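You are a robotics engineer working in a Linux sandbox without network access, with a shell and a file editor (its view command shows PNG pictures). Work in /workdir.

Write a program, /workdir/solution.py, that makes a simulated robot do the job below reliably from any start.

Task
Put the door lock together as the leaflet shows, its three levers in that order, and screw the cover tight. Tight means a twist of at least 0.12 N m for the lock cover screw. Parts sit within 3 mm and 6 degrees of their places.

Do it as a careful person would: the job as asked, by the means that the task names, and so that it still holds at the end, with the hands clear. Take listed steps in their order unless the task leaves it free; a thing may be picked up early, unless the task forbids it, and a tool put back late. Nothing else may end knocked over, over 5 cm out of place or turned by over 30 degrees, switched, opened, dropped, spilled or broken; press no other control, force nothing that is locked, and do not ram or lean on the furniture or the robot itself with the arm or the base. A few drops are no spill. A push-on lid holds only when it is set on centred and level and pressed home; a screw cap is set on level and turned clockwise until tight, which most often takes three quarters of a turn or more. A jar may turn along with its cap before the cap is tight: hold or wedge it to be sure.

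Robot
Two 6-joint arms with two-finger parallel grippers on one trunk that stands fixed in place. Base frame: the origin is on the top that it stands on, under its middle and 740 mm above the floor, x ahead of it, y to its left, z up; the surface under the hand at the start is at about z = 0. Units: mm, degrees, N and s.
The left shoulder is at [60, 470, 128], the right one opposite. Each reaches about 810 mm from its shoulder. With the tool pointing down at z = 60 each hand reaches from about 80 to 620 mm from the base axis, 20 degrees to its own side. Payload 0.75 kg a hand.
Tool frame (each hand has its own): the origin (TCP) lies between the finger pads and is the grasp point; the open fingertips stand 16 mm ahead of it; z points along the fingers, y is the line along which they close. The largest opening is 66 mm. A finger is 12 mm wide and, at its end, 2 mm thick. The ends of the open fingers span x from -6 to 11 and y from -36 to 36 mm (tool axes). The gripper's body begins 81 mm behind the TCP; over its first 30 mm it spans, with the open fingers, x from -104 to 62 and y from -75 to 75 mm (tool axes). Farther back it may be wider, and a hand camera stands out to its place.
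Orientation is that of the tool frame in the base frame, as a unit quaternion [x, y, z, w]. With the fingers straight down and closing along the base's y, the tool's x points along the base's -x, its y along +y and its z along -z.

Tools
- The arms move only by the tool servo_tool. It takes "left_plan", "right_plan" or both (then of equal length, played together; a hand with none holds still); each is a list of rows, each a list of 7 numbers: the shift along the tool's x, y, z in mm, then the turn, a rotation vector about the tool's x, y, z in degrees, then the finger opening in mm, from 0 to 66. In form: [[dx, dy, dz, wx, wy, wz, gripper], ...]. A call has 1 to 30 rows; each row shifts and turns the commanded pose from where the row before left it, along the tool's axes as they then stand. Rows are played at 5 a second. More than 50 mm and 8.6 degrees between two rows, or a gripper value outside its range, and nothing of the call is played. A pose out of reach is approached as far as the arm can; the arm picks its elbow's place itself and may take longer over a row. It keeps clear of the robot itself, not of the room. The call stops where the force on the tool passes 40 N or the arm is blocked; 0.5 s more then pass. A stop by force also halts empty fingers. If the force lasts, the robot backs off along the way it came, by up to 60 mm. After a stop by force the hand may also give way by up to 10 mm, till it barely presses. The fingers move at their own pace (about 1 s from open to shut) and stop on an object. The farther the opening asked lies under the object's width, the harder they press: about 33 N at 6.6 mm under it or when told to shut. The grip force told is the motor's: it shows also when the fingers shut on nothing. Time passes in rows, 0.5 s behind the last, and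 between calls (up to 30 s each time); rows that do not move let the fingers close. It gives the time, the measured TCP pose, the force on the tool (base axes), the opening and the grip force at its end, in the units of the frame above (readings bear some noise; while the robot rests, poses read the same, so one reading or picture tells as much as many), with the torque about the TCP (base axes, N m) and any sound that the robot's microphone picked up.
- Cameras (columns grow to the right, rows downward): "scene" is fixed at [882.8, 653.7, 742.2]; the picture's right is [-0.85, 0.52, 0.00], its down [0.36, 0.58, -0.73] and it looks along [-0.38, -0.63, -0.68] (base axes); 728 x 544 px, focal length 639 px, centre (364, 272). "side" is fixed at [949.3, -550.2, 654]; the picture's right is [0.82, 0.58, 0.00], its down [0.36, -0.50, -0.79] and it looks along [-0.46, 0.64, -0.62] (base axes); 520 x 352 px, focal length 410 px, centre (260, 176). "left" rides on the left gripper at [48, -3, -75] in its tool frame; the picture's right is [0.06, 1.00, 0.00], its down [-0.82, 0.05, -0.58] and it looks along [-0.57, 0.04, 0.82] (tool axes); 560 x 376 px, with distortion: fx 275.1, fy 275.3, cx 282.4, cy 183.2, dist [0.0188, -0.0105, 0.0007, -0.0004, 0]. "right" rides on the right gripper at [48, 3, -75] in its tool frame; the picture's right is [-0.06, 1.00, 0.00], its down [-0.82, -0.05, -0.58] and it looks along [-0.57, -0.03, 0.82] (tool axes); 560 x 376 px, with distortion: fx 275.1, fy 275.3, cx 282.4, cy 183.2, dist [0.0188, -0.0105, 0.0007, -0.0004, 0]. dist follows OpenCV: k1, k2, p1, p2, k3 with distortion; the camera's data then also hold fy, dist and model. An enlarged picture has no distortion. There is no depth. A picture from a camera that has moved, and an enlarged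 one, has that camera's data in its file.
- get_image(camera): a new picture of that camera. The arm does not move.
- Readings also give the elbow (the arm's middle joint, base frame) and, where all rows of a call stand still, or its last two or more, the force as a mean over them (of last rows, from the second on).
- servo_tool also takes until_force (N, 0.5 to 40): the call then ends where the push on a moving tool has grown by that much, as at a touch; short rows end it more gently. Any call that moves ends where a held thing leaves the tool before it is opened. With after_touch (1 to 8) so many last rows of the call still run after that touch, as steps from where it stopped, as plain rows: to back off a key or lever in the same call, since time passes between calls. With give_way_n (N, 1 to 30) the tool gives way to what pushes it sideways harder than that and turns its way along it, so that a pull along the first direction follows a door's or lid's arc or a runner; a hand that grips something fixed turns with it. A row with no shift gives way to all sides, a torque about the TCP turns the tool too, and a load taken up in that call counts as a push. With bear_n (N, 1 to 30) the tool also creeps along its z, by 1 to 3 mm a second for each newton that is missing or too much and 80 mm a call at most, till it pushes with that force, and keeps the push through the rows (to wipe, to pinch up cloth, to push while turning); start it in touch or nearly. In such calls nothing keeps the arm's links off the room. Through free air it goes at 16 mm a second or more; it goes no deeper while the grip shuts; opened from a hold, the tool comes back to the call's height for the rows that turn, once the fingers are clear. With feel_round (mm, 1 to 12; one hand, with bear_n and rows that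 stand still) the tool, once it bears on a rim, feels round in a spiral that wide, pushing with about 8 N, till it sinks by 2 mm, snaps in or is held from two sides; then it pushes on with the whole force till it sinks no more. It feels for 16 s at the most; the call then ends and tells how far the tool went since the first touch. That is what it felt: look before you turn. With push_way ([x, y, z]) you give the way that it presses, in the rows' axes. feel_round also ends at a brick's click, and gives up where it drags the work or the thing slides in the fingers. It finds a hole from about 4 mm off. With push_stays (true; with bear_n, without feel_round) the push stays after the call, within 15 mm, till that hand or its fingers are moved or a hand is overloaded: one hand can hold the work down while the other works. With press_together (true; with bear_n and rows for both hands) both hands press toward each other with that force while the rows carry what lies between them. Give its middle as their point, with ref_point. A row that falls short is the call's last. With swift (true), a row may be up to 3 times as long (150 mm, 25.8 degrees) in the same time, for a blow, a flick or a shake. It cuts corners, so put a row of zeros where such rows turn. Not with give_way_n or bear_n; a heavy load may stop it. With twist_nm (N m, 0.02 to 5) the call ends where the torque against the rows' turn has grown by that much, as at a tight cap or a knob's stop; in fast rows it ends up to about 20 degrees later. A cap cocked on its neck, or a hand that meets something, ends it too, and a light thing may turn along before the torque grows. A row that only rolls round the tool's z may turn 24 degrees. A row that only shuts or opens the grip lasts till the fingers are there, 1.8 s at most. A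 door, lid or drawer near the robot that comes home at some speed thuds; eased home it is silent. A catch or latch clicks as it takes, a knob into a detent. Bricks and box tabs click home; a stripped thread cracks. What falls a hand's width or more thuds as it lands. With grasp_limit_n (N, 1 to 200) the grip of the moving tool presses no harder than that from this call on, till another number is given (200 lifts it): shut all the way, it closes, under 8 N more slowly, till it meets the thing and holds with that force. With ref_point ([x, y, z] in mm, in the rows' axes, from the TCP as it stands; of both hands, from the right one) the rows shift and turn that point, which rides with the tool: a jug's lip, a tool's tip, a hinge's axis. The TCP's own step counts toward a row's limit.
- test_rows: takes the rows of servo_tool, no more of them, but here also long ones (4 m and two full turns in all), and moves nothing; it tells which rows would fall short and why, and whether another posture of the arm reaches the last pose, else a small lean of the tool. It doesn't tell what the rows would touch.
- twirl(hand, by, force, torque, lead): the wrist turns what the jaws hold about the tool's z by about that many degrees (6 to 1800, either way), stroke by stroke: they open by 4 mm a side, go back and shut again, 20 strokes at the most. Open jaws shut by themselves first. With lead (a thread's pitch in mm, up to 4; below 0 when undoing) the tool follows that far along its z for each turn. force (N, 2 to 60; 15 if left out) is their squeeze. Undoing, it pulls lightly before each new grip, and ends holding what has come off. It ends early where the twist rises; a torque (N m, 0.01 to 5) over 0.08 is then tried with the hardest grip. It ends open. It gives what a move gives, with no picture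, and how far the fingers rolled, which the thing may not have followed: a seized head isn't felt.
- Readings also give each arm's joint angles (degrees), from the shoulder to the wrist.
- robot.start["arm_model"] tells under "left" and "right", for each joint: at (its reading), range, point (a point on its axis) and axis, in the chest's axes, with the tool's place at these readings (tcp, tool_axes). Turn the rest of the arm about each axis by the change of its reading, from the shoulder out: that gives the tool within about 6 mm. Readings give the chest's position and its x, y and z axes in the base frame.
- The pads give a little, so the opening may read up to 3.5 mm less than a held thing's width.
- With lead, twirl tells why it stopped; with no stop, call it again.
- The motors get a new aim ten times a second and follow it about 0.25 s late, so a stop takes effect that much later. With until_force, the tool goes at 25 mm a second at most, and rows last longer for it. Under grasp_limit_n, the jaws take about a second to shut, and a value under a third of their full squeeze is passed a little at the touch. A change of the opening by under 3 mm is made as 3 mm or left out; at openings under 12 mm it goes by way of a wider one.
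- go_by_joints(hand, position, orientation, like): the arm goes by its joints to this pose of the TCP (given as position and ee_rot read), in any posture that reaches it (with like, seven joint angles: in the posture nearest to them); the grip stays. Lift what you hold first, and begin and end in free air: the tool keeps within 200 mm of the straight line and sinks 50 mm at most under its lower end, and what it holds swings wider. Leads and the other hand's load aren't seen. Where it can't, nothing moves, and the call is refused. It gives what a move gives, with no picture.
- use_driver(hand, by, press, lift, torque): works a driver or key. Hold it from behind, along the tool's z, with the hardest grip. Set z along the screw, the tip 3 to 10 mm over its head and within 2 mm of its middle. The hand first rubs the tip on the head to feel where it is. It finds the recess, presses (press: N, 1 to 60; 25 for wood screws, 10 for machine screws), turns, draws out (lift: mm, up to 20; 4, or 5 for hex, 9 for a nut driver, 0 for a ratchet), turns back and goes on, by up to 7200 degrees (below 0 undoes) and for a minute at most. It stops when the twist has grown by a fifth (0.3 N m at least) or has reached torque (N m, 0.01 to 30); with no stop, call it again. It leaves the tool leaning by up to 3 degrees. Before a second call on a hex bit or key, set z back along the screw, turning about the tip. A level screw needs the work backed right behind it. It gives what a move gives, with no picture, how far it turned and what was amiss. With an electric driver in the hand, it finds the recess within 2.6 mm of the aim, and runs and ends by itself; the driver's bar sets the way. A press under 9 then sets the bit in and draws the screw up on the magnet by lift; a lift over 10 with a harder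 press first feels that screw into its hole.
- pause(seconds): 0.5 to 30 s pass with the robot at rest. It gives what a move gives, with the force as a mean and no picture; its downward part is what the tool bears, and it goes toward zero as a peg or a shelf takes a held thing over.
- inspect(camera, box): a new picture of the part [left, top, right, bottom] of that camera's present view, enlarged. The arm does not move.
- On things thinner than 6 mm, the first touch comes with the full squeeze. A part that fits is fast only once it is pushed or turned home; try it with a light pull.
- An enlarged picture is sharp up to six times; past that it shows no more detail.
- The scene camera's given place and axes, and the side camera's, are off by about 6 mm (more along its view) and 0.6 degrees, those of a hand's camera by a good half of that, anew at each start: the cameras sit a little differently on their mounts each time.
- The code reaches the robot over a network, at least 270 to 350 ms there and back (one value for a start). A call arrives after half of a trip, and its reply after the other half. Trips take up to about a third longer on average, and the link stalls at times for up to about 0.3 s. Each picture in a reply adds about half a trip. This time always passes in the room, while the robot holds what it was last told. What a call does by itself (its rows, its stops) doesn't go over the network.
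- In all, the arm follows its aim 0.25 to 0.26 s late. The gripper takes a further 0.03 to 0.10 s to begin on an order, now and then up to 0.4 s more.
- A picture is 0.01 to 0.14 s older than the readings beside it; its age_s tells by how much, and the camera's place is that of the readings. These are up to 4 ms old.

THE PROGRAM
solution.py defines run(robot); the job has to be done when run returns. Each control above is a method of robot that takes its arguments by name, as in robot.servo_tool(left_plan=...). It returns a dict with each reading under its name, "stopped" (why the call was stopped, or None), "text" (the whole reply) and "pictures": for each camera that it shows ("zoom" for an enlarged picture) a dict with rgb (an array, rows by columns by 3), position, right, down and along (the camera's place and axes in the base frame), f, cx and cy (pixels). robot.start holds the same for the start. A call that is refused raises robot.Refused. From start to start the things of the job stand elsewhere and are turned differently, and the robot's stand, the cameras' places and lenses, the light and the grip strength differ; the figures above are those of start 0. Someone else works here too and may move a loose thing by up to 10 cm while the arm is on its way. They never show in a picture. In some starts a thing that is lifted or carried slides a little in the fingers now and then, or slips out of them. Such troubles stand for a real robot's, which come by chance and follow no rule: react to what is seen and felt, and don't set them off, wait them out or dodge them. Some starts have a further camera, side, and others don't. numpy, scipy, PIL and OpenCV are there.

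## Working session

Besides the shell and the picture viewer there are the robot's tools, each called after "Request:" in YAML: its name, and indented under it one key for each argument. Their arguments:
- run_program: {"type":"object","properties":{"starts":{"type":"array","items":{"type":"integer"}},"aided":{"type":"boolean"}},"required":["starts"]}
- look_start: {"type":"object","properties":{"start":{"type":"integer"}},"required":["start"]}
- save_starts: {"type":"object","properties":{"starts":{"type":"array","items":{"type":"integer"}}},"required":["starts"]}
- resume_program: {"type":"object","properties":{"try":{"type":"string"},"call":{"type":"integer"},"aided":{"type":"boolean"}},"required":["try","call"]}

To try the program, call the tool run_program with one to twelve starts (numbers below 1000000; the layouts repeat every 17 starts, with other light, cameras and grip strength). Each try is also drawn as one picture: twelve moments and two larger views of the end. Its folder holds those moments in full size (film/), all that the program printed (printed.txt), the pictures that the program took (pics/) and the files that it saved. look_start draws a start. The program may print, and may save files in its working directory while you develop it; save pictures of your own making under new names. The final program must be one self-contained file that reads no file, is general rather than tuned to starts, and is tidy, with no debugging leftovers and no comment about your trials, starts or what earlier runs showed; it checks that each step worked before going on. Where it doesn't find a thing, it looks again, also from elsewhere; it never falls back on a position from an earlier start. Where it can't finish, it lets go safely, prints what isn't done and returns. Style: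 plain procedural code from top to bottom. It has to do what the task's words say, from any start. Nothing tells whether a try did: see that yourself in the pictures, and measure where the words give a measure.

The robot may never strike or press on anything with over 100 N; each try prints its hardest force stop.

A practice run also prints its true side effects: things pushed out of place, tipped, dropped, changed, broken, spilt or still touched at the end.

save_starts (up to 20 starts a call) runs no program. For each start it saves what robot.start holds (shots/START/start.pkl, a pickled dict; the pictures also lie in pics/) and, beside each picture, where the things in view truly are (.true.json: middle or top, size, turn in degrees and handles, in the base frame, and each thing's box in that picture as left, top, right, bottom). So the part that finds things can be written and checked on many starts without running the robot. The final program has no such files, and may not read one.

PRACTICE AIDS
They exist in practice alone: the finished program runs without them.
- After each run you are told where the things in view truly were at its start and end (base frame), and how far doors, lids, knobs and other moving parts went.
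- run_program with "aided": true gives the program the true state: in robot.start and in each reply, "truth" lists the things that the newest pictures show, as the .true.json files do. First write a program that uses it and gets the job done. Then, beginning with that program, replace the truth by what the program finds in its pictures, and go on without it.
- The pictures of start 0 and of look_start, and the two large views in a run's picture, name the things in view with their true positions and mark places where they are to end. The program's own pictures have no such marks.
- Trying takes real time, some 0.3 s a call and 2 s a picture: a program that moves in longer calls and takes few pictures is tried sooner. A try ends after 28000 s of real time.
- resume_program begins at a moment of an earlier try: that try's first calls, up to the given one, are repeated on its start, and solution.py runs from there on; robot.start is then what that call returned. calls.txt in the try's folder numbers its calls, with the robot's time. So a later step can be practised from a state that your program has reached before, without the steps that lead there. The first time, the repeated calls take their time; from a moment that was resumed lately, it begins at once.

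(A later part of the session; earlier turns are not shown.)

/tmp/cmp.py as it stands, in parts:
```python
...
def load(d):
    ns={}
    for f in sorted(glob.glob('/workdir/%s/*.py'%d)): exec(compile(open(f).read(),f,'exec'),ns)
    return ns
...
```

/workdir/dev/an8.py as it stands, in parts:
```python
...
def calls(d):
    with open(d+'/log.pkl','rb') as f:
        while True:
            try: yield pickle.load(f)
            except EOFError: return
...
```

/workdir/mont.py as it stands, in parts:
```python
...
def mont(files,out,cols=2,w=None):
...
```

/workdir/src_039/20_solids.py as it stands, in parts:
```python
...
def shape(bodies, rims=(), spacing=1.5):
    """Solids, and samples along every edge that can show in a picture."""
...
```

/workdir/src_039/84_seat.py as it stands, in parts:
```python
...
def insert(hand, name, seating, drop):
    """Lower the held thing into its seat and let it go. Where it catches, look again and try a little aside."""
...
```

```bash
cd /workdir && cat src/80_grips.py
```

```text
# ---------------------------------------------------------------- ways to hold a thing, and its seat in the case


def pinches(points, spins, width, depths, leans=range(-50, 51, 10), cost=0.0):
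    """Rows of (pose of the fingertips on the thing, its width there, cost); a deep grip costs less."""
    return [(shift(*point) @ spin @ ry(lean) @ rz(flip) @ DOWN @ shift(0, 0, depth),
             width, cost + (max(depths) - depth) / 6)
            for point, spin, lean, flip, depth in itertools.product(points, spins, leans, (0, 180), depths)]


def around(axis, step=15):
    return [axis(a) for a in range(0, 360, step)]


def table_of(rows):
    return tuple(map(np.array, zip(*rows)))


ROUND = range(-180, 180, 10)
LATCH_SHANK, BOLT_HEAD = dots((-12, -4, 6), 0, 4.6), [(-38, 0, 6.2)]
FACE_UP, EITHER_FACE, ON_EDGE = [rx(0)], around(rx, 180), [rx(90), rx(-90)]
GRIPS = {
    "latch": table_of(
        pinches(LATCH_SHANK, EITHER_FACE, 8.1, (-0.5, 1, 2.5), ROUND)
        + pinches(LATCH_SHANK, ON_EDGE, 9.3, (0.5, 2))),
    "follower": table_of(
        pinches([(0, 0, 12)], around(rz), 16.1, (0, 2, 4))
        + pinches([(0, 0, 7.8)], [rz(90)], 32, (1.5, 3), ROUND, 1.0)
        + pinches([(0, 0, 3)], [rx(180)], 14.1, (1.5,), cost=0.5)
        + pinches([(0, 0, 10.9)], [T @ ry(a) @ shift(-4.5, 0, 0) for T in around(rz) for a in (45, 55, 65, 80)],
                  16.1, (0.5,), [0], 1.0)),
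    "spring": table_of(pinches([(0, 0, 0)], around(rx, 10), 9.8, (1, 2.2))),
    "dead bolt": table_of(
        pinches(dots((-36, -33), 0, 9), FACE_UP, 21.8, (0, 1.5))
        + pinches([(-52, 0, 7)], FACE_UP, 21.8, (0, 3), cost=0.8)
        + pinches(BOLT_HEAD, EITHER_FACE, 21.8, (0, 3), ROUND, 0.6)
        + pinches(BOLT_HEAD, ON_EDGE, 12.5, (0, 4))),
    **dict.fromkeys(LEVERS, table_of(
        [grip for x, cost in ((-17, 0), (-21, 0.2), (-4, 2)) for depths, more in (((2.5, 3.5), 0), ((0.2, 1.1), 1.5))
         for grip in pinches([(x, 0, 1.5)], EITHER_FACE, 20.2, depths, ROUND, cost + more)]
        + pinches([(5, 0, 1.5)], ON_EDGE, 3, (0, 3)))),
    "cover": table_of(pinches([(2, 2, 9)], around(rz), 22.2, (0, 2, 4))),
    **dict.fromkeys(SCREWS, table_of(
        pinches([(0, 0, 11.8)], around(rz, 10), 9, (0.7, 1.7, 2.7), range(0, 121, 8))
        + pinches([(0, 0, 4.3)], around(rz, 10), 4.7, (1.3,), (64, 76, 88, 100, 125, 140, 155), 0.5)
        + pinches([(0, 0, 7)], [T @ rx(-76) for T in around(rz, 10)], 15, (2.4,), (-15, 0, 15), 1.0))),
    "driver": table_of(
        [(T @ shift(TIP[0, 3], 0, 0), *rest) for T, *rest in pinches([(0, 0, 72)], around(rz, 180), 32.2, (8,), [0])]
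        + pinches([(0, 0, 72)], around(rz), 33.3, (4,), range(20, 91, 10), 1.0)),
    "case": table_of(
        pinches(dots((-58, -30, 0, 30, 58), (-45.5, 45.5), 40), FACE_UP, 3, (4, 7), range(-40, 41, 10))
        + pinches(dots(71.5, (-30, 0, 30), 40), [rz(90)], 3, (4, 7), range(-40, 41, 10)))}

# The driver works when held from behind, and may lean by a few degrees.
FROM_BEHIND = np.where(np.arange(len(GRIPS["driver"][0])) < 4, 0, np.inf)
HAFT, TILT = GRIPS["driver"][0][0], 5.0

PARTS = ["latch", "follower", "spring", "dead bolt", *LEVERS, "cover", *SCREWS]
# Where each thing belongs, in the frame of its base.
SEATS = {"latch": shift(-32.8, 27, FLOOR + 0.7),
         "follower": shift(2, 2, FLOOR) @ rz(45.5),
         "spring": shift(36.7, 27.1, FLOOR + 4.9),
         "dead bolt": shift(-26, -26, FLOOR),
         **{name: shift(-5, -26, FLOOR + 3 + 3 * k) for k, name in enumerate(LEVERS)},
         "cover": shift(0, 0, WALL + 0.2),
         **{name: shift(x, y, 41) for name, (x, y) in zip(SCREWS, SCREW_HOLES)},
         "driver": shift(60, 75, 9.5) @ rz(104)}
BASES = {**dict.fromkeys(PARTS, "case"), "driver": "tool board"}
# The turns that leave a thing as good as it was.
ALIKE = {"follower": around(rz, 180), "spring": [a @ b for a in around(rz, 180) for b in around(rx, 10)],
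         **dict.fromkeys(SCREWS + ["driver"], around(rz, 10))}
# The ways in which a part can shift in its seat.
PLAY = {**dict.fromkeys(["latch", "dead bolt"], [shift(x, 0, 0) for x in (-2, 0, 3)]),
        "follower": [rz(a) for a in (-8, 0, 10)],
        "spring": [np.eye(4), shift(0, 0, 5) @ ry(24), shift(0, 0, 5) @ ry(-24)],
        **dict.fromkeys(LEVERS, [shift(25, 0, 0) @ rz(a) @ shift(-25, 0, 0) for a in (-3.5, 0, 3.5)])}
# How high above its seat a part may be let go, and by how much it may be rolled on its way in.
DROPS = {"spring": (2.5, 3.5, 4.5), "dead bolt": (0, 1.5, 3, 4.5),
         **dict(zip(LEVERS, ((5, 6.5, 8), (2, 3.5, 5), (2, 3, 4))))}
ROLLS = {"latch": (0, -4, 4), "dead bolt": (0, -4, 4), **dict.fromkeys(LEVERS, (0, -5, 5))}


def rough_grips(name):
    """Level pinches across a thing just as it lies, for when none of its proper grips can be had."""
    T, rows = place(name), []
    skin, middle = apply(T, MODELS[name]["skin"]), apply(T, GRIPS[name][0][:, :3, 3].mean(0))
    for yaw, aside, height in itertools.product(range(0, 180, 15), (0, -3, 3), (0.8, 3, 6, 9, 12)):
        base = shift(*middle[:2], skin[:, 2].min() + height) @ rz(yaw) @ shift(aside, 0, 0)
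        x, y, z = apply(inv(base), skin).T
        held = (np.abs(x) < 7) & (z > 0)
        across = y[held]
        if len(across) and np.ptp(across) < 45 and z[held].max() > min(height, 4):
            centred = inv(T) @ base @ shift(0, (across.min() + across.max()) / 2, 0)
            spins = [centred @ ry(lean) @ shift(0, 0, abs(lean) / 12) for lean in (0, -15, 15, -30, 30)]
            rows += pinches([(0, 0, 0)], spins, np.ptp(across), (0,), [0], (np.ptp(across) + abs(aside) + height) / 4)
    return table_of(rows)


def slant(T):
    """The cost of a hand that leans, above all sideways or with its camera low."""
    lean = np.degrees(np.arccos((-T[..., 2, 2]).clip(-1, 1)))
    side = np.degrees(np.arcsin(np.abs(T[..., 2, 1]).clip(0, 1)))
    cost = (lean / 40) ** 3 + np.minimum((side / 7) ** 2, side / 12) + T[..., 2, 0].clip(None, 0) ** 2
    return np.where(lean < 58, cost, np.inf)


def relief(points):
    """The height of what stands on the bench around these points, the case and the leaflet apart."""
    heights = np.zeros((400, 250), np.uint8)
    bodies = [apply(place(name), body) for name in things() if not set(chain(name)) & {"case", "leaflet", *HANDS}
              for body in MODELS[name]["bodies"]]
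    for body in sorted(bodies, key=lambda body: body[:, 2].max()):
        fill_hull(heights, body[:, :2] / 4 + (0, 200), body[:, 2].max())
    cells = np.nan_to_num(points[..., :2] / 4 + (0, 200)).round().astype(int).clip(0, (249, 399))
    return cv2.dilate(heights, np.ones((7, 7)))[cells[..., 1], cells[..., 0]]


def body_room(T):
    """The gap between the corners of the gripper's body and the bench, the leaflet or the things that stand about."""
    outline = np.vstack([BODY, fence(83, 75, -97) - (25, 0, 0)])
    points = outline @ np.swapaxes(T[..., :3, :3], -1, -2) + T[..., None, :3, 3]
    gaps = points[..., 2] - (relief(points) - 10.0).clip(0)
    if "leaflet" in state:
        gaps = np.minimum(gaps, -depth_in(MODELS["leaflet"]["solids"], apply(inv(place("leaflet")), points)))
    return gaps.min(-1)


def effort(hand, T):
    """The cost of holding the hand at T, or at each pose of a stack."""
    hard = strain(hand, T)
    return np.where((hard < 0.85) & (body_room(T) > 12), 4 * hard ** 2, np.inf) + slant(T) + brushing(hand, wrist_of(T))


def seatings(name):
    """The poses, in its base's frame, in which a thing may be brought to its seat."""
    return np.array([SEATS[name] @ rx(roll) @ alike for roll in ROLLS.get(name, [0])
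                     for alike in ALIKE.get(name, [np.eye(4)])])


def around_seat(name):
    """A thing's base with the parts that go in before it, in the base's frame."""
    before = PARTS[:PARTS.index(name)] if name in PARTS else []
    return [(MODELS[other], SEATS.get(other, np.eye(4)), radius_of(other)) for other in [BASES[name]] + before]


def drop_for(name, seating, grip, width):
    """How high above its seat a part in this grip is best let go, and the cost of the fingers' want of room there."""
    scene, choices = around_seat(name), []
    for drop in DROPS.get(name, [0]):
        free = room(gripper(round(width + 1.5)), shift(0, 0, drop) @ seating @ grip, scene, 2.5)
        choices.append((tightness(free) + drop / 8, drop))
        if free >= 2.5:
            break
    return min(choices)


def tightness(free, wanted=2.5):
    return np.inf if free < 0.1 else max(wanted - free, 0) ** 2 / 4


@functools.cache
def seatable(name):
    """Rows of (grip, pose of the fingertips in the base's frame, cost) that bring a thing to its seat."""
    poses, widths, _ = GRIPS[name]
    known, out = {}, []
    for seating in seatings(name):
        tips = seating @ poses
        for k in np.flatnonzero((tips[:, 2, 2] < -0.55) & (np.abs(tips[:, 2, 1]) < 0.088)):
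            key = tuple(tips[k].round(1).flat)
            if key not in known:
                clear = fits_between(name, poses[k], widths[k])
                cost, drop = drop_for(name, seating, poses[k], widths[k]) if clear else (np.inf, 0)
                known[key] = shift(0, 0, drop) @ tips[k], cost
            if known[key][1] < np.inf:
                out.append((k, *known[key]))
    return table_of(out)


def fits_between(name, pose, width):
    """Whether the fingers touch the thing only where they are meant to."""
    return name == "spring" or apart(fingers(round(width + 1, 1)), pose, MODELS[name], np.eye(4), 1) > 0
```

```bash
cd /workdir && ls runs/039_start8503/pics | wc -l && head -c 1500 runs/039_start8503/calls.txt; echo; grep -n -i -E 'inspect|get_image' runs/039_start8503/calls.txt | awk 'NR>40' | head -100 | cut -c1-120
```

```text
986
1 4.4 s servo_tool
2 5.4 s servo_tool
3 5.8 s inspect
4 9.9 s servo_tool
5 10.2 s inspect
6 12.1 s servo_tool
7 17.0 s servo_tool
8 18.1 s servo_tool
9 18.4 s inspect
10 22.6 s servo_tool
11 22.9 s inspect
12 24.6 s servo_tool
13 24.9 s inspect
14 25.6 s inspect
15 26.6 s inspect
16 27.8 s inspect
17 28.9 s inspect
18 30.1 s inspect
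19 31.2 s inspect
20 32.3 s inspect
21 32.9 s inspect
22 33.8 s inspect
23 34.7 s inspect
24 35.6 s inspect
25 36.6 s inspect
26 37.5 s inspect
27 38.5 s inspect
28 39.1 s inspect
29 40.0 s inspect
30 41.0 s inspect
31 42.0 s inspect
32 43.0 s inspect
33 43.9 s inspect
34 44.8 s inspect
35 46.1 s inspect
36 46.7 s inspect
37 47.5 s inspect
38 48.1 s inspect
39 48.8 s inspect
40 49.5 s inspect
41 50.2 s inspect
42 50.8 s inspect
43 51.6 s inspect
44 52.2 s inspect
45 53.0 s inspect
46 53.9 s inspect
47 54.8 s inspect
48 55.7 s inspect
49 56.6 s inspect
50 63.6 s inspect
51 64.2 s inspect
52 65.0 s inspect
53 65.8 s inspect
54 66.6 s inspect
55 67.4 s inspect
56 68.3 s inspect
57 69.2 s inspect
58 69.8 s inspect
59 70.6 s inspect
60 71.3 s inspect
61 72.2 s inspect
62 72.8 s inspect
63 73.9 s inspect
64 74.4 s inspect
65 75.3 s inspect
66 75.9 s inspect
67 82.0 s servo_tool
68 82.4 s inspect
69 85.6 s servo_tool
70 86.0 s inspect
71 89.6 s servo_tool
72 94.5 s servo_tool
73 94.9 s inspect
74 97.9 s servo_tool
75 98.2 s inspect
76 100.6 s servo_tool
77 101.0 s inspect
78 103.4 s servo_tool
79 103.8 s inspect
80 129.4 s servo_tool
81 129.8 s inspect
8
49:49 56.6 s inspect
50:50 63.6 s inspect
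51:51 64.2 s inspect
52:52 65.0 s inspect
53:53 65.8 s inspect
54:54 66.6 s inspect
55:55 67.4 s inspect
56:56 68.3 s inspect
57:57 69.2 s inspect
58:58 69.8 s inspect
59:59 70.6 s inspect
60:60 71.3 s inspect
61:61 72.2 s inspect
62:62 72.8 s inspect
63:63 73.9 s inspect
64:64 74.4 s inspect
65:65 75.3 s inspect
66:66 75.9 s inspect
68:68 82.4 s inspect
70:70 86.0 s inspect
73:73 94.9 s inspect
75:75 98.2 s inspect
77:77 101.0 s inspect
79:79 103.8 s inspect
81:81 129.8 s inspect
83:83 132.3 s inspect
94:94 147.0 s inspect
96:96 150.2 s inspect
98:98 153.5 s inspect
100:100 156.6 s inspect
102:102 159.0 s inspect
104:104 161.5 s inspect
106:106 163.9 s inspect
108:108 166.2 s inspect
110:110 168.7 s inspect
112:112 170.9 s inspect
116:116 176.6 s inspect
117:117 177.5 s inspect
118:118 178.3 s inspect
119:119 179.1 s inspect
120:120 179.9 s inspect
123:123 190.7 s inspect
124:124 191.4 s inspect
126:126 200.6 s inspect
128:128 203.1 s inspect
135:135 212.9 s inspect
137:137 215.5 s inspect
139:139 218.1 s inspect
141:141 221.0 s inspect
145:145 226.8 s inspect
146:146 227.6 s inspect
147:147 228.5 s inspect
148:148 229.4 s inspect
149:149 230.3 s inspect
151:151 236.7 s inspect
152:152 237.4 s inspect
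154:154 243.5 s inspect
156:156 245.6 s inspect
161:161 252.7 s inspect
169:169 266.9 s inspect
170:170 267.5 s inspect
171:171 268.2 s inspect
172:172 268.9 s inspect
173:173 269.7 s inspect
174:174 270.5 s inspect
175:175 271.3 s inspect
177:177 279.7 s inspect
179:179 284.3 s inspect
181:181 286.4 s inspect
187:187 295.4 s inspect
188:188 296.0 s inspect
189:189 296.7 s inspect
190:190 297.5 s inspect
191:191 298.3 s inspect
192:192 299.0 s inspect
193:193 299.8 s inspect
195:195 307.9 s inspect
197:197 314.4 s inspect
199:199 316.5 s inspect
211:211 332.2 s inspect
220:220 347.3 s inspect
221:221 347.9 s inspect
222:222 348.7 s inspect
223:223 349.5 s inspect
224:224 350.3 s inspect
225:225 351.1 s inspect
226:226 351.9 s inspect
228:228 360.4 s inspect
229:229 360.9 s inspect
230:230 361.7 s inspect
231:231 362.5 s inspect
232:232 363.3 s inspect
233:233 364.1 s inspect
234:234 364.9 s inspect
236:236 370.2 s inspect
238:238 377.6 s inspect
240:240 379.7 s inspect
245:245 386.6 s inspect
253:253 400.0 s inspect
254:254 400.6 s inspect
```

```bash
cd /workdir && ls runs/039_start8503/ ; ls runs/039_start8503/pics | sed -n '300,330p'; cat runs/039_start8503/pics/$(ls runs/039_start8503/pics | grep json | sed -n 150p); echo; cat mont.py; cat dev/x.py
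```

```text
calls.txt
film
film.png
pics
printed.txt
solution.py
1259_zoom.png
1260_zoom.json
1260_zoom.png
1261_zoom.json
1261_zoom.png
1262_zoom.json
1262_zoom.png
1263_zoom.json
1263_zoom.png
1265_zoom.json
1265_zoom.png
1267_zoom.json
1267_zoom.png
1269_zoom.json
1269_zoom.png
1274_zoom.json
1274_zoom.png
127_zoom.json
127_zoom.png
1282_zoom.json
1282_zoom.png
1283_zoom.json
1283_zoom.png
1284_zoom.json
1284_zoom.png
1286_zoom.json
1286_zoom.png
1288_zoom.json
1288_zoom.png
1290_zoom.json
1290_zoom.png
{"position": [330.9, -421.2, 234.5], "right": [-0.138, 0.9903, 0.0161], "down": [0.8175, 0.1047, 0.5663], "along": [0.5592, 0.0912, -0.824], "f": 1542.5, "cx": 270.9, "cy": 113.3, "age_s": 0.021}
import sys, numpy as np, cv2
from PIL import Image
def mont(files,out,cols=2,w=None):
    ims=[np.array(Image.open(f).convert('RGB')) if isinstance(f,str) else f for f in files]
    W=w or max(i.shape[1] for i in ims)
    ims=[cv2.resize(i,(W,int(i.shape[0]*W/i.shape[1])),interpolation=cv2.INTER_AREA if W<i.shape[1] else cv2.INTER_CUBIC) for i in ims]
    H=max(i.shape[0] for i in ims)
    rows=(len(ims)+cols-1)//cols
    M=np.zeros((rows*H,cols*W,3),np.uint8)
    for k,i in enumerate(ims):
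        M[(k//cols)*H:(k//cols)*H+i.shape[0],(k%cols)*W:(k%cols+1)*W]=i
    Image.fromarray(M).save(out)
if __name__=='__main__':
    mont(sys.argv[4:],sys.argv[1],int(sys.argv[2]),int(sys.argv[3]) or None)
"""Development only: the source pieces plus logging helpers, for experiments run as solution.py."""
import sys; sys.path.insert(0,'/workdir/dev')
from load import *
import time,pickle,traceback
LOG=None
def log(*a):
    global LOG
    if LOG is None: LOG=open('log.txt','w')
    print('%6.1f'%(now['reading']['time_s'] if 'reading' in now else 0),*[np.round(x,2) if isinstance(x,(float,np.ndarray)) else x for x in a],file=LOG,flush=True)
NAMES={'rim lock case':'case','latch bolt':'latch','latch spring':'spring','spindle follower':'follower','dead bolt':'dead bolt','brass lock lever':'brass lever','blued lock lever':'blued lever','copper lock lever':'copper lever','lock cover':'cover','lock leaflet':'leaflet','short screwdriver':'driver','lock cover board':'tool board','lock parts board':'parts board','lock cover screw':'screw'}
def flat_of(T): return np.r_[T[:3,3],heading(T[:3,0]),angle(T[:3,2],UP)]
shots=[0]
def snap(view,names,tag=''):
    im=draw(view,[(MODELS[n],place(n)) for n in names if n in state],1)
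    shots[0]+=1; cv2.putText(im,'%d %s'%(shots[0],tag),(4,16),0,.5,(255,255,0),1); Image.fromarray(im).save('v%03d.jpg'%shots[0],quality=88)
_accept=accept; __all__=None; del __all__
def accept(name,view,T,info):
    step=gap(place(name),T); s=_accept(name,view,T,info)
    log('  saw',name,view['camera'],'step',step,'support %.2f'%support(MODELS[name],place(name),view,neighbours(name))[0]); return s
import load as _l; _l.accept=accept
def seed(robot):
    """Park, calibrate, and take the furniture from the truth."""
    wake(robot)
    for h in HANDS: park(h); calibrate_fingers(h)
    truth=list(robot.start['truth'])
    for cam in robot.start['pictures']:
        if cam not in HANDS: truth+=[t for t in robot.get_image(camera=cam)['truth'] if t['name'] not in [u['name'] for u in truth]]
    for t in truth:
        if NAMES.get(t['name']) in FURNITURE: believe(NAMES[t['name']],truth_pose(t),(2,2,.2,.05,.05,1))
        if NAMES.get(t['name'])=='driver': believe('driver',shift(*t['centre'][:2],12)@rz(t['yaw']+95),(5,5,2,2,2,5))
    for cam in robot.start['pictures']:
        if cam in HANDS: continue
        for n in FURNITURE[:3]:
            if n in state: observe(n,zoom(cam,corners_of(n),20),.35)
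    return truth
def tell(h,tag=''):
    r=now['reading']; log(tag,h,tip(h)[:3,3],'F',np.array(r[h+'_contact_force']),'M',np.array(r[h+'_wrist_torque']),'w',r[h+'_gripper_width'],r[h+'_grasp_force'],r['stopped'])
def traced(fn,fmt):
    """Replace a source function by one that logs its result."""
    f=getattr(_l,fn)
    def g(*a,**k):
        r=f(*a,**k); fmt(r,*a,**k); return r
    setattr(_l,fn,g); globals()[fn]=g
traced('search',lambda r,name,view,point,att: log('    search',name,view['camera'],point[:2].round(),len(att),'score %.2f'%r[0],flat_of(r[1])))
def tile(view,name,tag=''):
    im=cv2.resize(draw(view,[(MODELS[name],place(name))],2,crop=30),(280,210),interpolation=cv2.INTER_AREA); cv2.putText(im,tag,(3,12),0,.4,(255,255,0),1); return im
def wrapped(fn,before=None,after=None):
    f=getattr(_l,fn)
    def g(*a,**k):
        if before: before(*a,**k)
        try: r=f(*a,**k)
        except Trouble as e: log('!!',fn,e); raise
        except Exception as e:
            if not hasattr(e,'told'): e.told=1; log('!! CRASH',fn,traceback.format_exc()[-900:])
            raise
        if after: after(r,*a,**k)
        return r
    setattr(_l,fn,g); globals()[fn]=g
TILES=[]
def keep(view,names,tag='',size=(400,270)):
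    im=draw(view,[(MODELS[n],place(n)) for n in names if n in state],1) if 0 else view['rgb'].copy()
    for i,n in enumerate(names):
        if n in state: im=draw(view,[(MODELS[n],place(n))],1,neighbours(n),im)
    shots[0]+=1; cv2.putText(im,'%d %s'%(shots[0],tag),(4,18),0,.65,(255,255,0),2); Image.fromarray(im).save('v%03d.jpg'%shots[0],quality=85); return shots[0]
def _obs(r,name,view,*a,**k):
    n=keep(view,[name],name+(' ok' if r else ' NO')); log('  observe #%d'%n,name,view['camera'],r,'' if r else 'share %.2f len %d'%tuple(now['last'][:2]))
wrapped('match',after=lambda r,*a,**k: now.__setitem__('last',r))
wrapped('observe',after=_obs)
wrapped('enter',after=lambda r,name,view,*a: log('ENTER #%d'%keep(view,[name],'enter '+name),name,view['camera'],flat_of(place(name))))
_calls=[0]
wrapped('send',after=lambda r,*a,**k: _calls.__setitem__(0,_calls[0]+1))
wrapped('settle',before=lambda *a,**k: now.__setitem__('c0',_calls[0]),after=lambda r,hand,T,*a,**k: log('  settle',r,'calls',_calls[0]-now['c0'],gap(tip(hand),T)))
wrapped('grasp',after=lambda r,hand,*a: tell(hand,'  grasp'))
wrapped('best_grip',after=lambda r,hand,name,G,*a,**k: len(a)<2 and log('best_grip',hand,name,'ROUGH'*(G is not GRIPS[name]),float(r['cost']),*(('w',r['width'],r['opening'],'lean %.0f'%angle((place(name)@r['pose'])[:3,2],-UP),r['pose'][:3,3]) if 'pose' in r else ())))
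def seat_err(name):
    return min((gap(SEATS[name]@a,inv(place(BASES[name]))@place(name)) for a in ALIKE.get(name,[np.eye(4)])),key=lambda g:norm(g[3:]))
def _play(r,hand,path,*a,**k):
    if now.get('insink') and load_of(hand): log('     sink',now['insink'],seat_err(now['insink']),'F',np.array(r[hand+'_contact_force']),true_seat(now['insink']))
wrapped('play',after=_play)
wrapped('sink',before=lambda hand,*a: now.__setitem__('insink',load_of(hand)),after=lambda r,*a: now.pop('insink'))
wrapped('slide_case',after=lambda r,step,pivot: log('   drag step',step[[0,1,5]],'case',flat_of(place('case'))[[0,1,3]],'F',np.array(now['reading'][now['hand']+'_contact_force'])))
wrapped('drag_case',before=lambda hand,handle,k,route: (now.__setitem__('hand',hand),log('DRAG',hand,handle,flat_of(place('case'))[[0,1,3]],'->',flat_of(route[-1])[[0,1,3]],len(route))),after=lambda r,*a: log('DRAGGED',flat_of(place('case'))[[0,1,3]]))
wrapped('seat_plan',after=lambda r,hand,name,*a: log('seat_plan',name,'cost %.2f drop %.1f lean %.0f'%(r[0],r[2],angle((r[1]@inv(state[name]))[:3,2],-UP))))
wrapped('put_plan',after=lambda r,hand,name,*a: log('put_plan',name,'cost %.2f'%r[0],r[1] is not None and flat_of(r[1])))
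wrapped('put_down',before=lambda hand,name,T: log('PUT DOWN',name,flat_of(T)))
wrapped('look_at_seat',after=lambda r,hand,name: log('  at seat',name,seat_err(name),true_seat(name)))
wrapped('review',after=lambda r,hand,name: log('REVIEW',name,seated(name),seat_err(name)))
wrapped('locate',before=lambda name: (name not in state or name in now['missed']) and log('LOCATE',name,now['missed'].get(name)))
wrapped('rake',before=lambda hand,name: log('RAKE',name,flat_of(place(name)),true_of(name)))
wrapped('draw_out',before=lambda hand: now.__setitem__('z0',tip(hand)[2,3]),after=lambda r,hand: log('  drawn out',tip(hand)[2,3]-now['z0']))
for _n in ('examine','fit_part','recover','survey','fit_screw','bring_in','run_down','tighten_screws','stow_driver','withdraw'): wrapped(_n)
TABLES=('state','slots','carrier','shoulder','joints','opening','command','bias','doubt')
def checkpoint(tag):
    n=now['robot'].n
    pickle.dump(({k:v for k,v in now.items() if k!='robot'},{t:getattr(_l,t) for t in TABLES},n),open('cp_%s.pkl'%tag.replace(' ','_'),'wb')); log('CHECKPOINT',tag,'call',n,'cpu %.0f'%time.process_time())
def restore(robot,run,tag):
    a,b,n=pickle.load(open('/workdir/runs/%s/cp_%s.pkl'%(run,tag),'rb')); now.update({'home':set(),'fumbles':{},'hemmed':set(),**a},robot=robot); robot.n=n
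    for t in TABLES: getattr(_l,t).update(b[t])
def true_of(name):
    """The truth's entry nearest to the believed place of a thing."""
    c=apply(place(name),MIDDLES[name]); ts=[t for t in now['reading'].get('truth',[]) if NAMES.get(t['name'])==name.split()[-1] or NAMES.get(t['name'])==name]
    t=min(ts,key=lambda t:norm(t['centre']-c),default=None)
    return t and (t['centre'],t['yaw'],t['tilt'])
def true_seat(name):
    """The true middle of a thing relative to its seat, in the base's frame."""
    a,b=true_of(name),true_of(BASES[name])
    return a and b and ('TRUE',(apply(inv(shift(*b[0][:2],0)@rz(b[1])),a[0])-apply(SEATS[name],MIDDLES[name])).round(1).tolist(),'tilt',a[2])
wrapped('turn_wrist',after=lambda r,hand,d: d>0 and log('  stroke',int(d),'w',now['reading'][hand+'_gripper_width'],'z %.1f'%tip(hand)[2,3],[true_of(s) for s in SCREWS if s in state and carrier[s]=='case'],true_of('case')))
def _drive(r,hand,screw): log('DRIVE',screw,'twist %.2f'%r,now.pop('tw'),true_of(screw),true_of('case'))
wrapped('drive',before=lambda hand,screw: (now.update(tw=[],sc=screw),log('drive from',true_of(screw),true_of('case'),'standing %.1f'%standing(screw))),after=_drive)
wrapped('send',after=lambda r,hand,*a,**k: 'tw' in now and tip(hand)[2,3]<116 and now['tw'].append((round(r[hand+'_wrist_torque'][2]*100),round(r[hand+'_contact_force'][2]),*(place('driver')[:3,3]-hole_of(now['sc'],4.1)).round(1).tolist())))
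def _inside(r,*a):
    for n in PARTS[:7]: log('INSIDE',n,true_seat(n),(true_of(n) and true_of('case') and wrap(true_of(n)[1]-true_of('case')[1])))
wrapped('check_inside',after=_inside)
def go(robot,run=None,first=0,last=99,prepare=None):
    """The whole job with checkpoints; or its rest from the checkpoint before step `first` of an earlier run."""
    robot=rec.Rec(robot); t0=time.time()
    if run: restore(robot,run,str(first))
    else: wake(robot)
    if prepare:
        take_reading(robot.start)
        for h in HANDS: lose_track(h); opening[h]=width_of(h)
        prepare()
    try:
        for k,(title,step,*arguments) in enumerate(STEPS):
            if not first<=k<last: continue
            log('====',k,title,'real %.0f'%(time.time()-t0)); checkpoint(str(k))
            reason=persist(getattr(_l,step.__name__) if step.__name__!='g' else step,*arguments)
            if reason: log('GAVE UP',title,reason); print('GAVE UP',title,reason); break
        log('==== END',persist(withdraw,tries=4),'real %.0f'%(time.time()-t0),'cpu %.0f'%time.process_time())
    except Exception:
        log('CRASH',traceback.format_exc()); print('CRASH',traceback.format_exc()[-300:])
```

```bash
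cd /workdir && cat > dev/upics.py <<'EOF'
"""Contact sheet of an unaided run's pictures: RUN t0 t1 [hand|all] [max]"""
import sys,json,glob,os,numpy as np,cv2
from PIL import Image
sys.path.insert(0,'/workdir'); from mont import mont
run,t0,t1=sys.argv[1],float(sys.argv[2]),float(sys.argv[3]); which=sys.argv[4] if len(sys.argv)>4 else 'hand'; mx=int(sys.argv[5]) if len(sys.argv)>5 else 30
T={int(l.split()[0]):(float(l.split()[1]),l.split()[3]) for l in open(f'/workdir/runs/{run}/calls.txt')}
out=[]
for f in sorted(glob.glob(f'/workdir/runs/{run}/pics/*_zoom.png'),key=lambda f:int(os.path.basename(f).split('_')[0])):
    n=int(os.path.basename(f).split('_')[0]); t=T.get(n+1,T.get(n))[0]
    if not t0<=t<=t1: continue
    j=json.load(open(f[:-3]+'json'))
    if which=='hand' and j['position'][2]>600: continue
    im=np.array(Image.open(f).convert('RGB')); s=min(320/im.shape[1],230/im.shape[0]); im=cv2.resize(im,None,fx=s,fy=s,interpolation=cv2.INTER_AREA)
    c=np.zeros((230,320,3),np.uint8); c[:im.shape[0],:im.shape[1]]=im[:230,:320]
    cv2.putText(c,'%d %.0fs'%(n,t),(3,14),0,.5,(255,255,0),1); out.append(c)
print(len(out)); k=max(1,-(-len(out)//mx)); mont(out[::k],'/tmp/m.png',5,320)
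EOF
python dev/upics.py 039_start8503 440 700 hand 35
```

```text
Traceback (most recent call last):
  File "/workdir/dev/upics.py", line 9, in <module>
    n=int(os.path.basename(f).split('_')[0]); t=T.get(n+1,T.get(n))[0]
                                                ~~~~~~~~~~~~~~~~~~~^^^
TypeError: 'NoneType' object is not subscriptable
```

View /tmp/m.png

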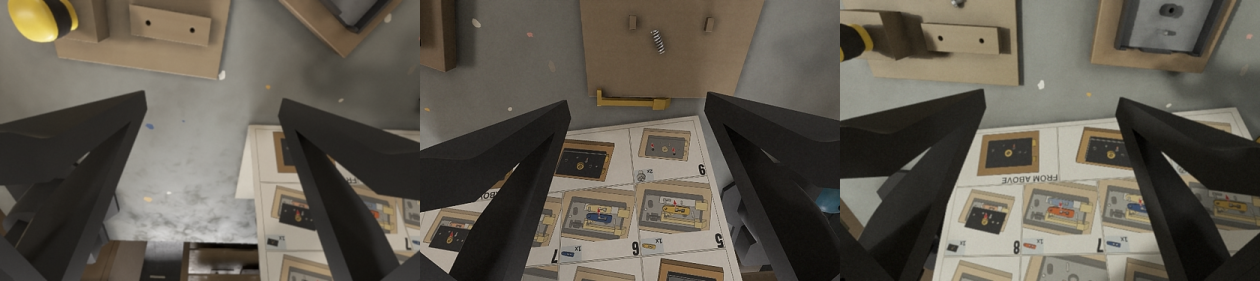

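```bash
cd /workdir && wc -l runs/039_start8503/calls.txt; tail -3 runs/039_start8503/calls.txt; ls runs/039_start8503/pics | grep png | sort -n | head -30 | tr '\n' ' '; ls runs/039_start8503/pics | grep png | sort -n | tail -5; grep -c inspect runs/039_start8503/calls.txt
```

```text
1404 runs/039_start8503/calls.txt
1402 2010.6 s servo_tool
1403 2012.9 s servo_tool
1404 2015.6 s servo_tool
000_left.png 000_right.png 000_scene.png 000_side.png 004_zoom.png 006_zoom.png 012_zoom.png 014_zoom.png 017_zoom.png 018_zoom.png 019_zoom.png 020_zoom.png 021_zoom.png 022_zoom.png 024_zoom.png 025_zoom.png 026_zoom.png 027_zoom.png 028_zoom.png 029_zoom.png 031_zoom.png 032_zoom.png 033_zoom.png 034_zoom.png 035_zoom.png 036_zoom.png 038_zoom.png 039_zoom.png 040_zoom.png 041_zoom.png 1446_zoom.png
1448_zoom.png
1449_zoom.png
1463_zoom.png
1464_zoom.png
489
```

```bash
cd /workdir && python - <<'EOF'
import re
s=open('dev/upics.py').read()
s=s.replace("T={int(l.split()[0]):(float(l.split()[1]),l.split()[3]) for l in open(f'/workdir/runs/{run}/calls.txt')}","T=[(float(l.split()[1]),int(l.split()[0])) for l in open(f'/workdir/runs/{run}/calls.txt') if 'inspect' in l]")
s=s.replace("for f in sorted(glob.glob(f'/workdir/runs/{run}/pics/*_zoom.png'),key=lambda f:int(os.path.basename(f).split('_')[0])):","for (t,n),f in zip(T,sorted(glob.glob(f'/workdir/runs/{run}/pics/*_zoom.png'),key=lambda f:int(os.path.basename(f).split('_')[0]))):")
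s=s.replace("    n=int(os.path.basename(f).split('_')[0]); t=T.get(n+1,T.get(n))[0]\n","")
open('dev/upics.py','w').write(s)
EOF
python dev/upics.py 039_start8503 440 700 hand 35
```

```text
50
```

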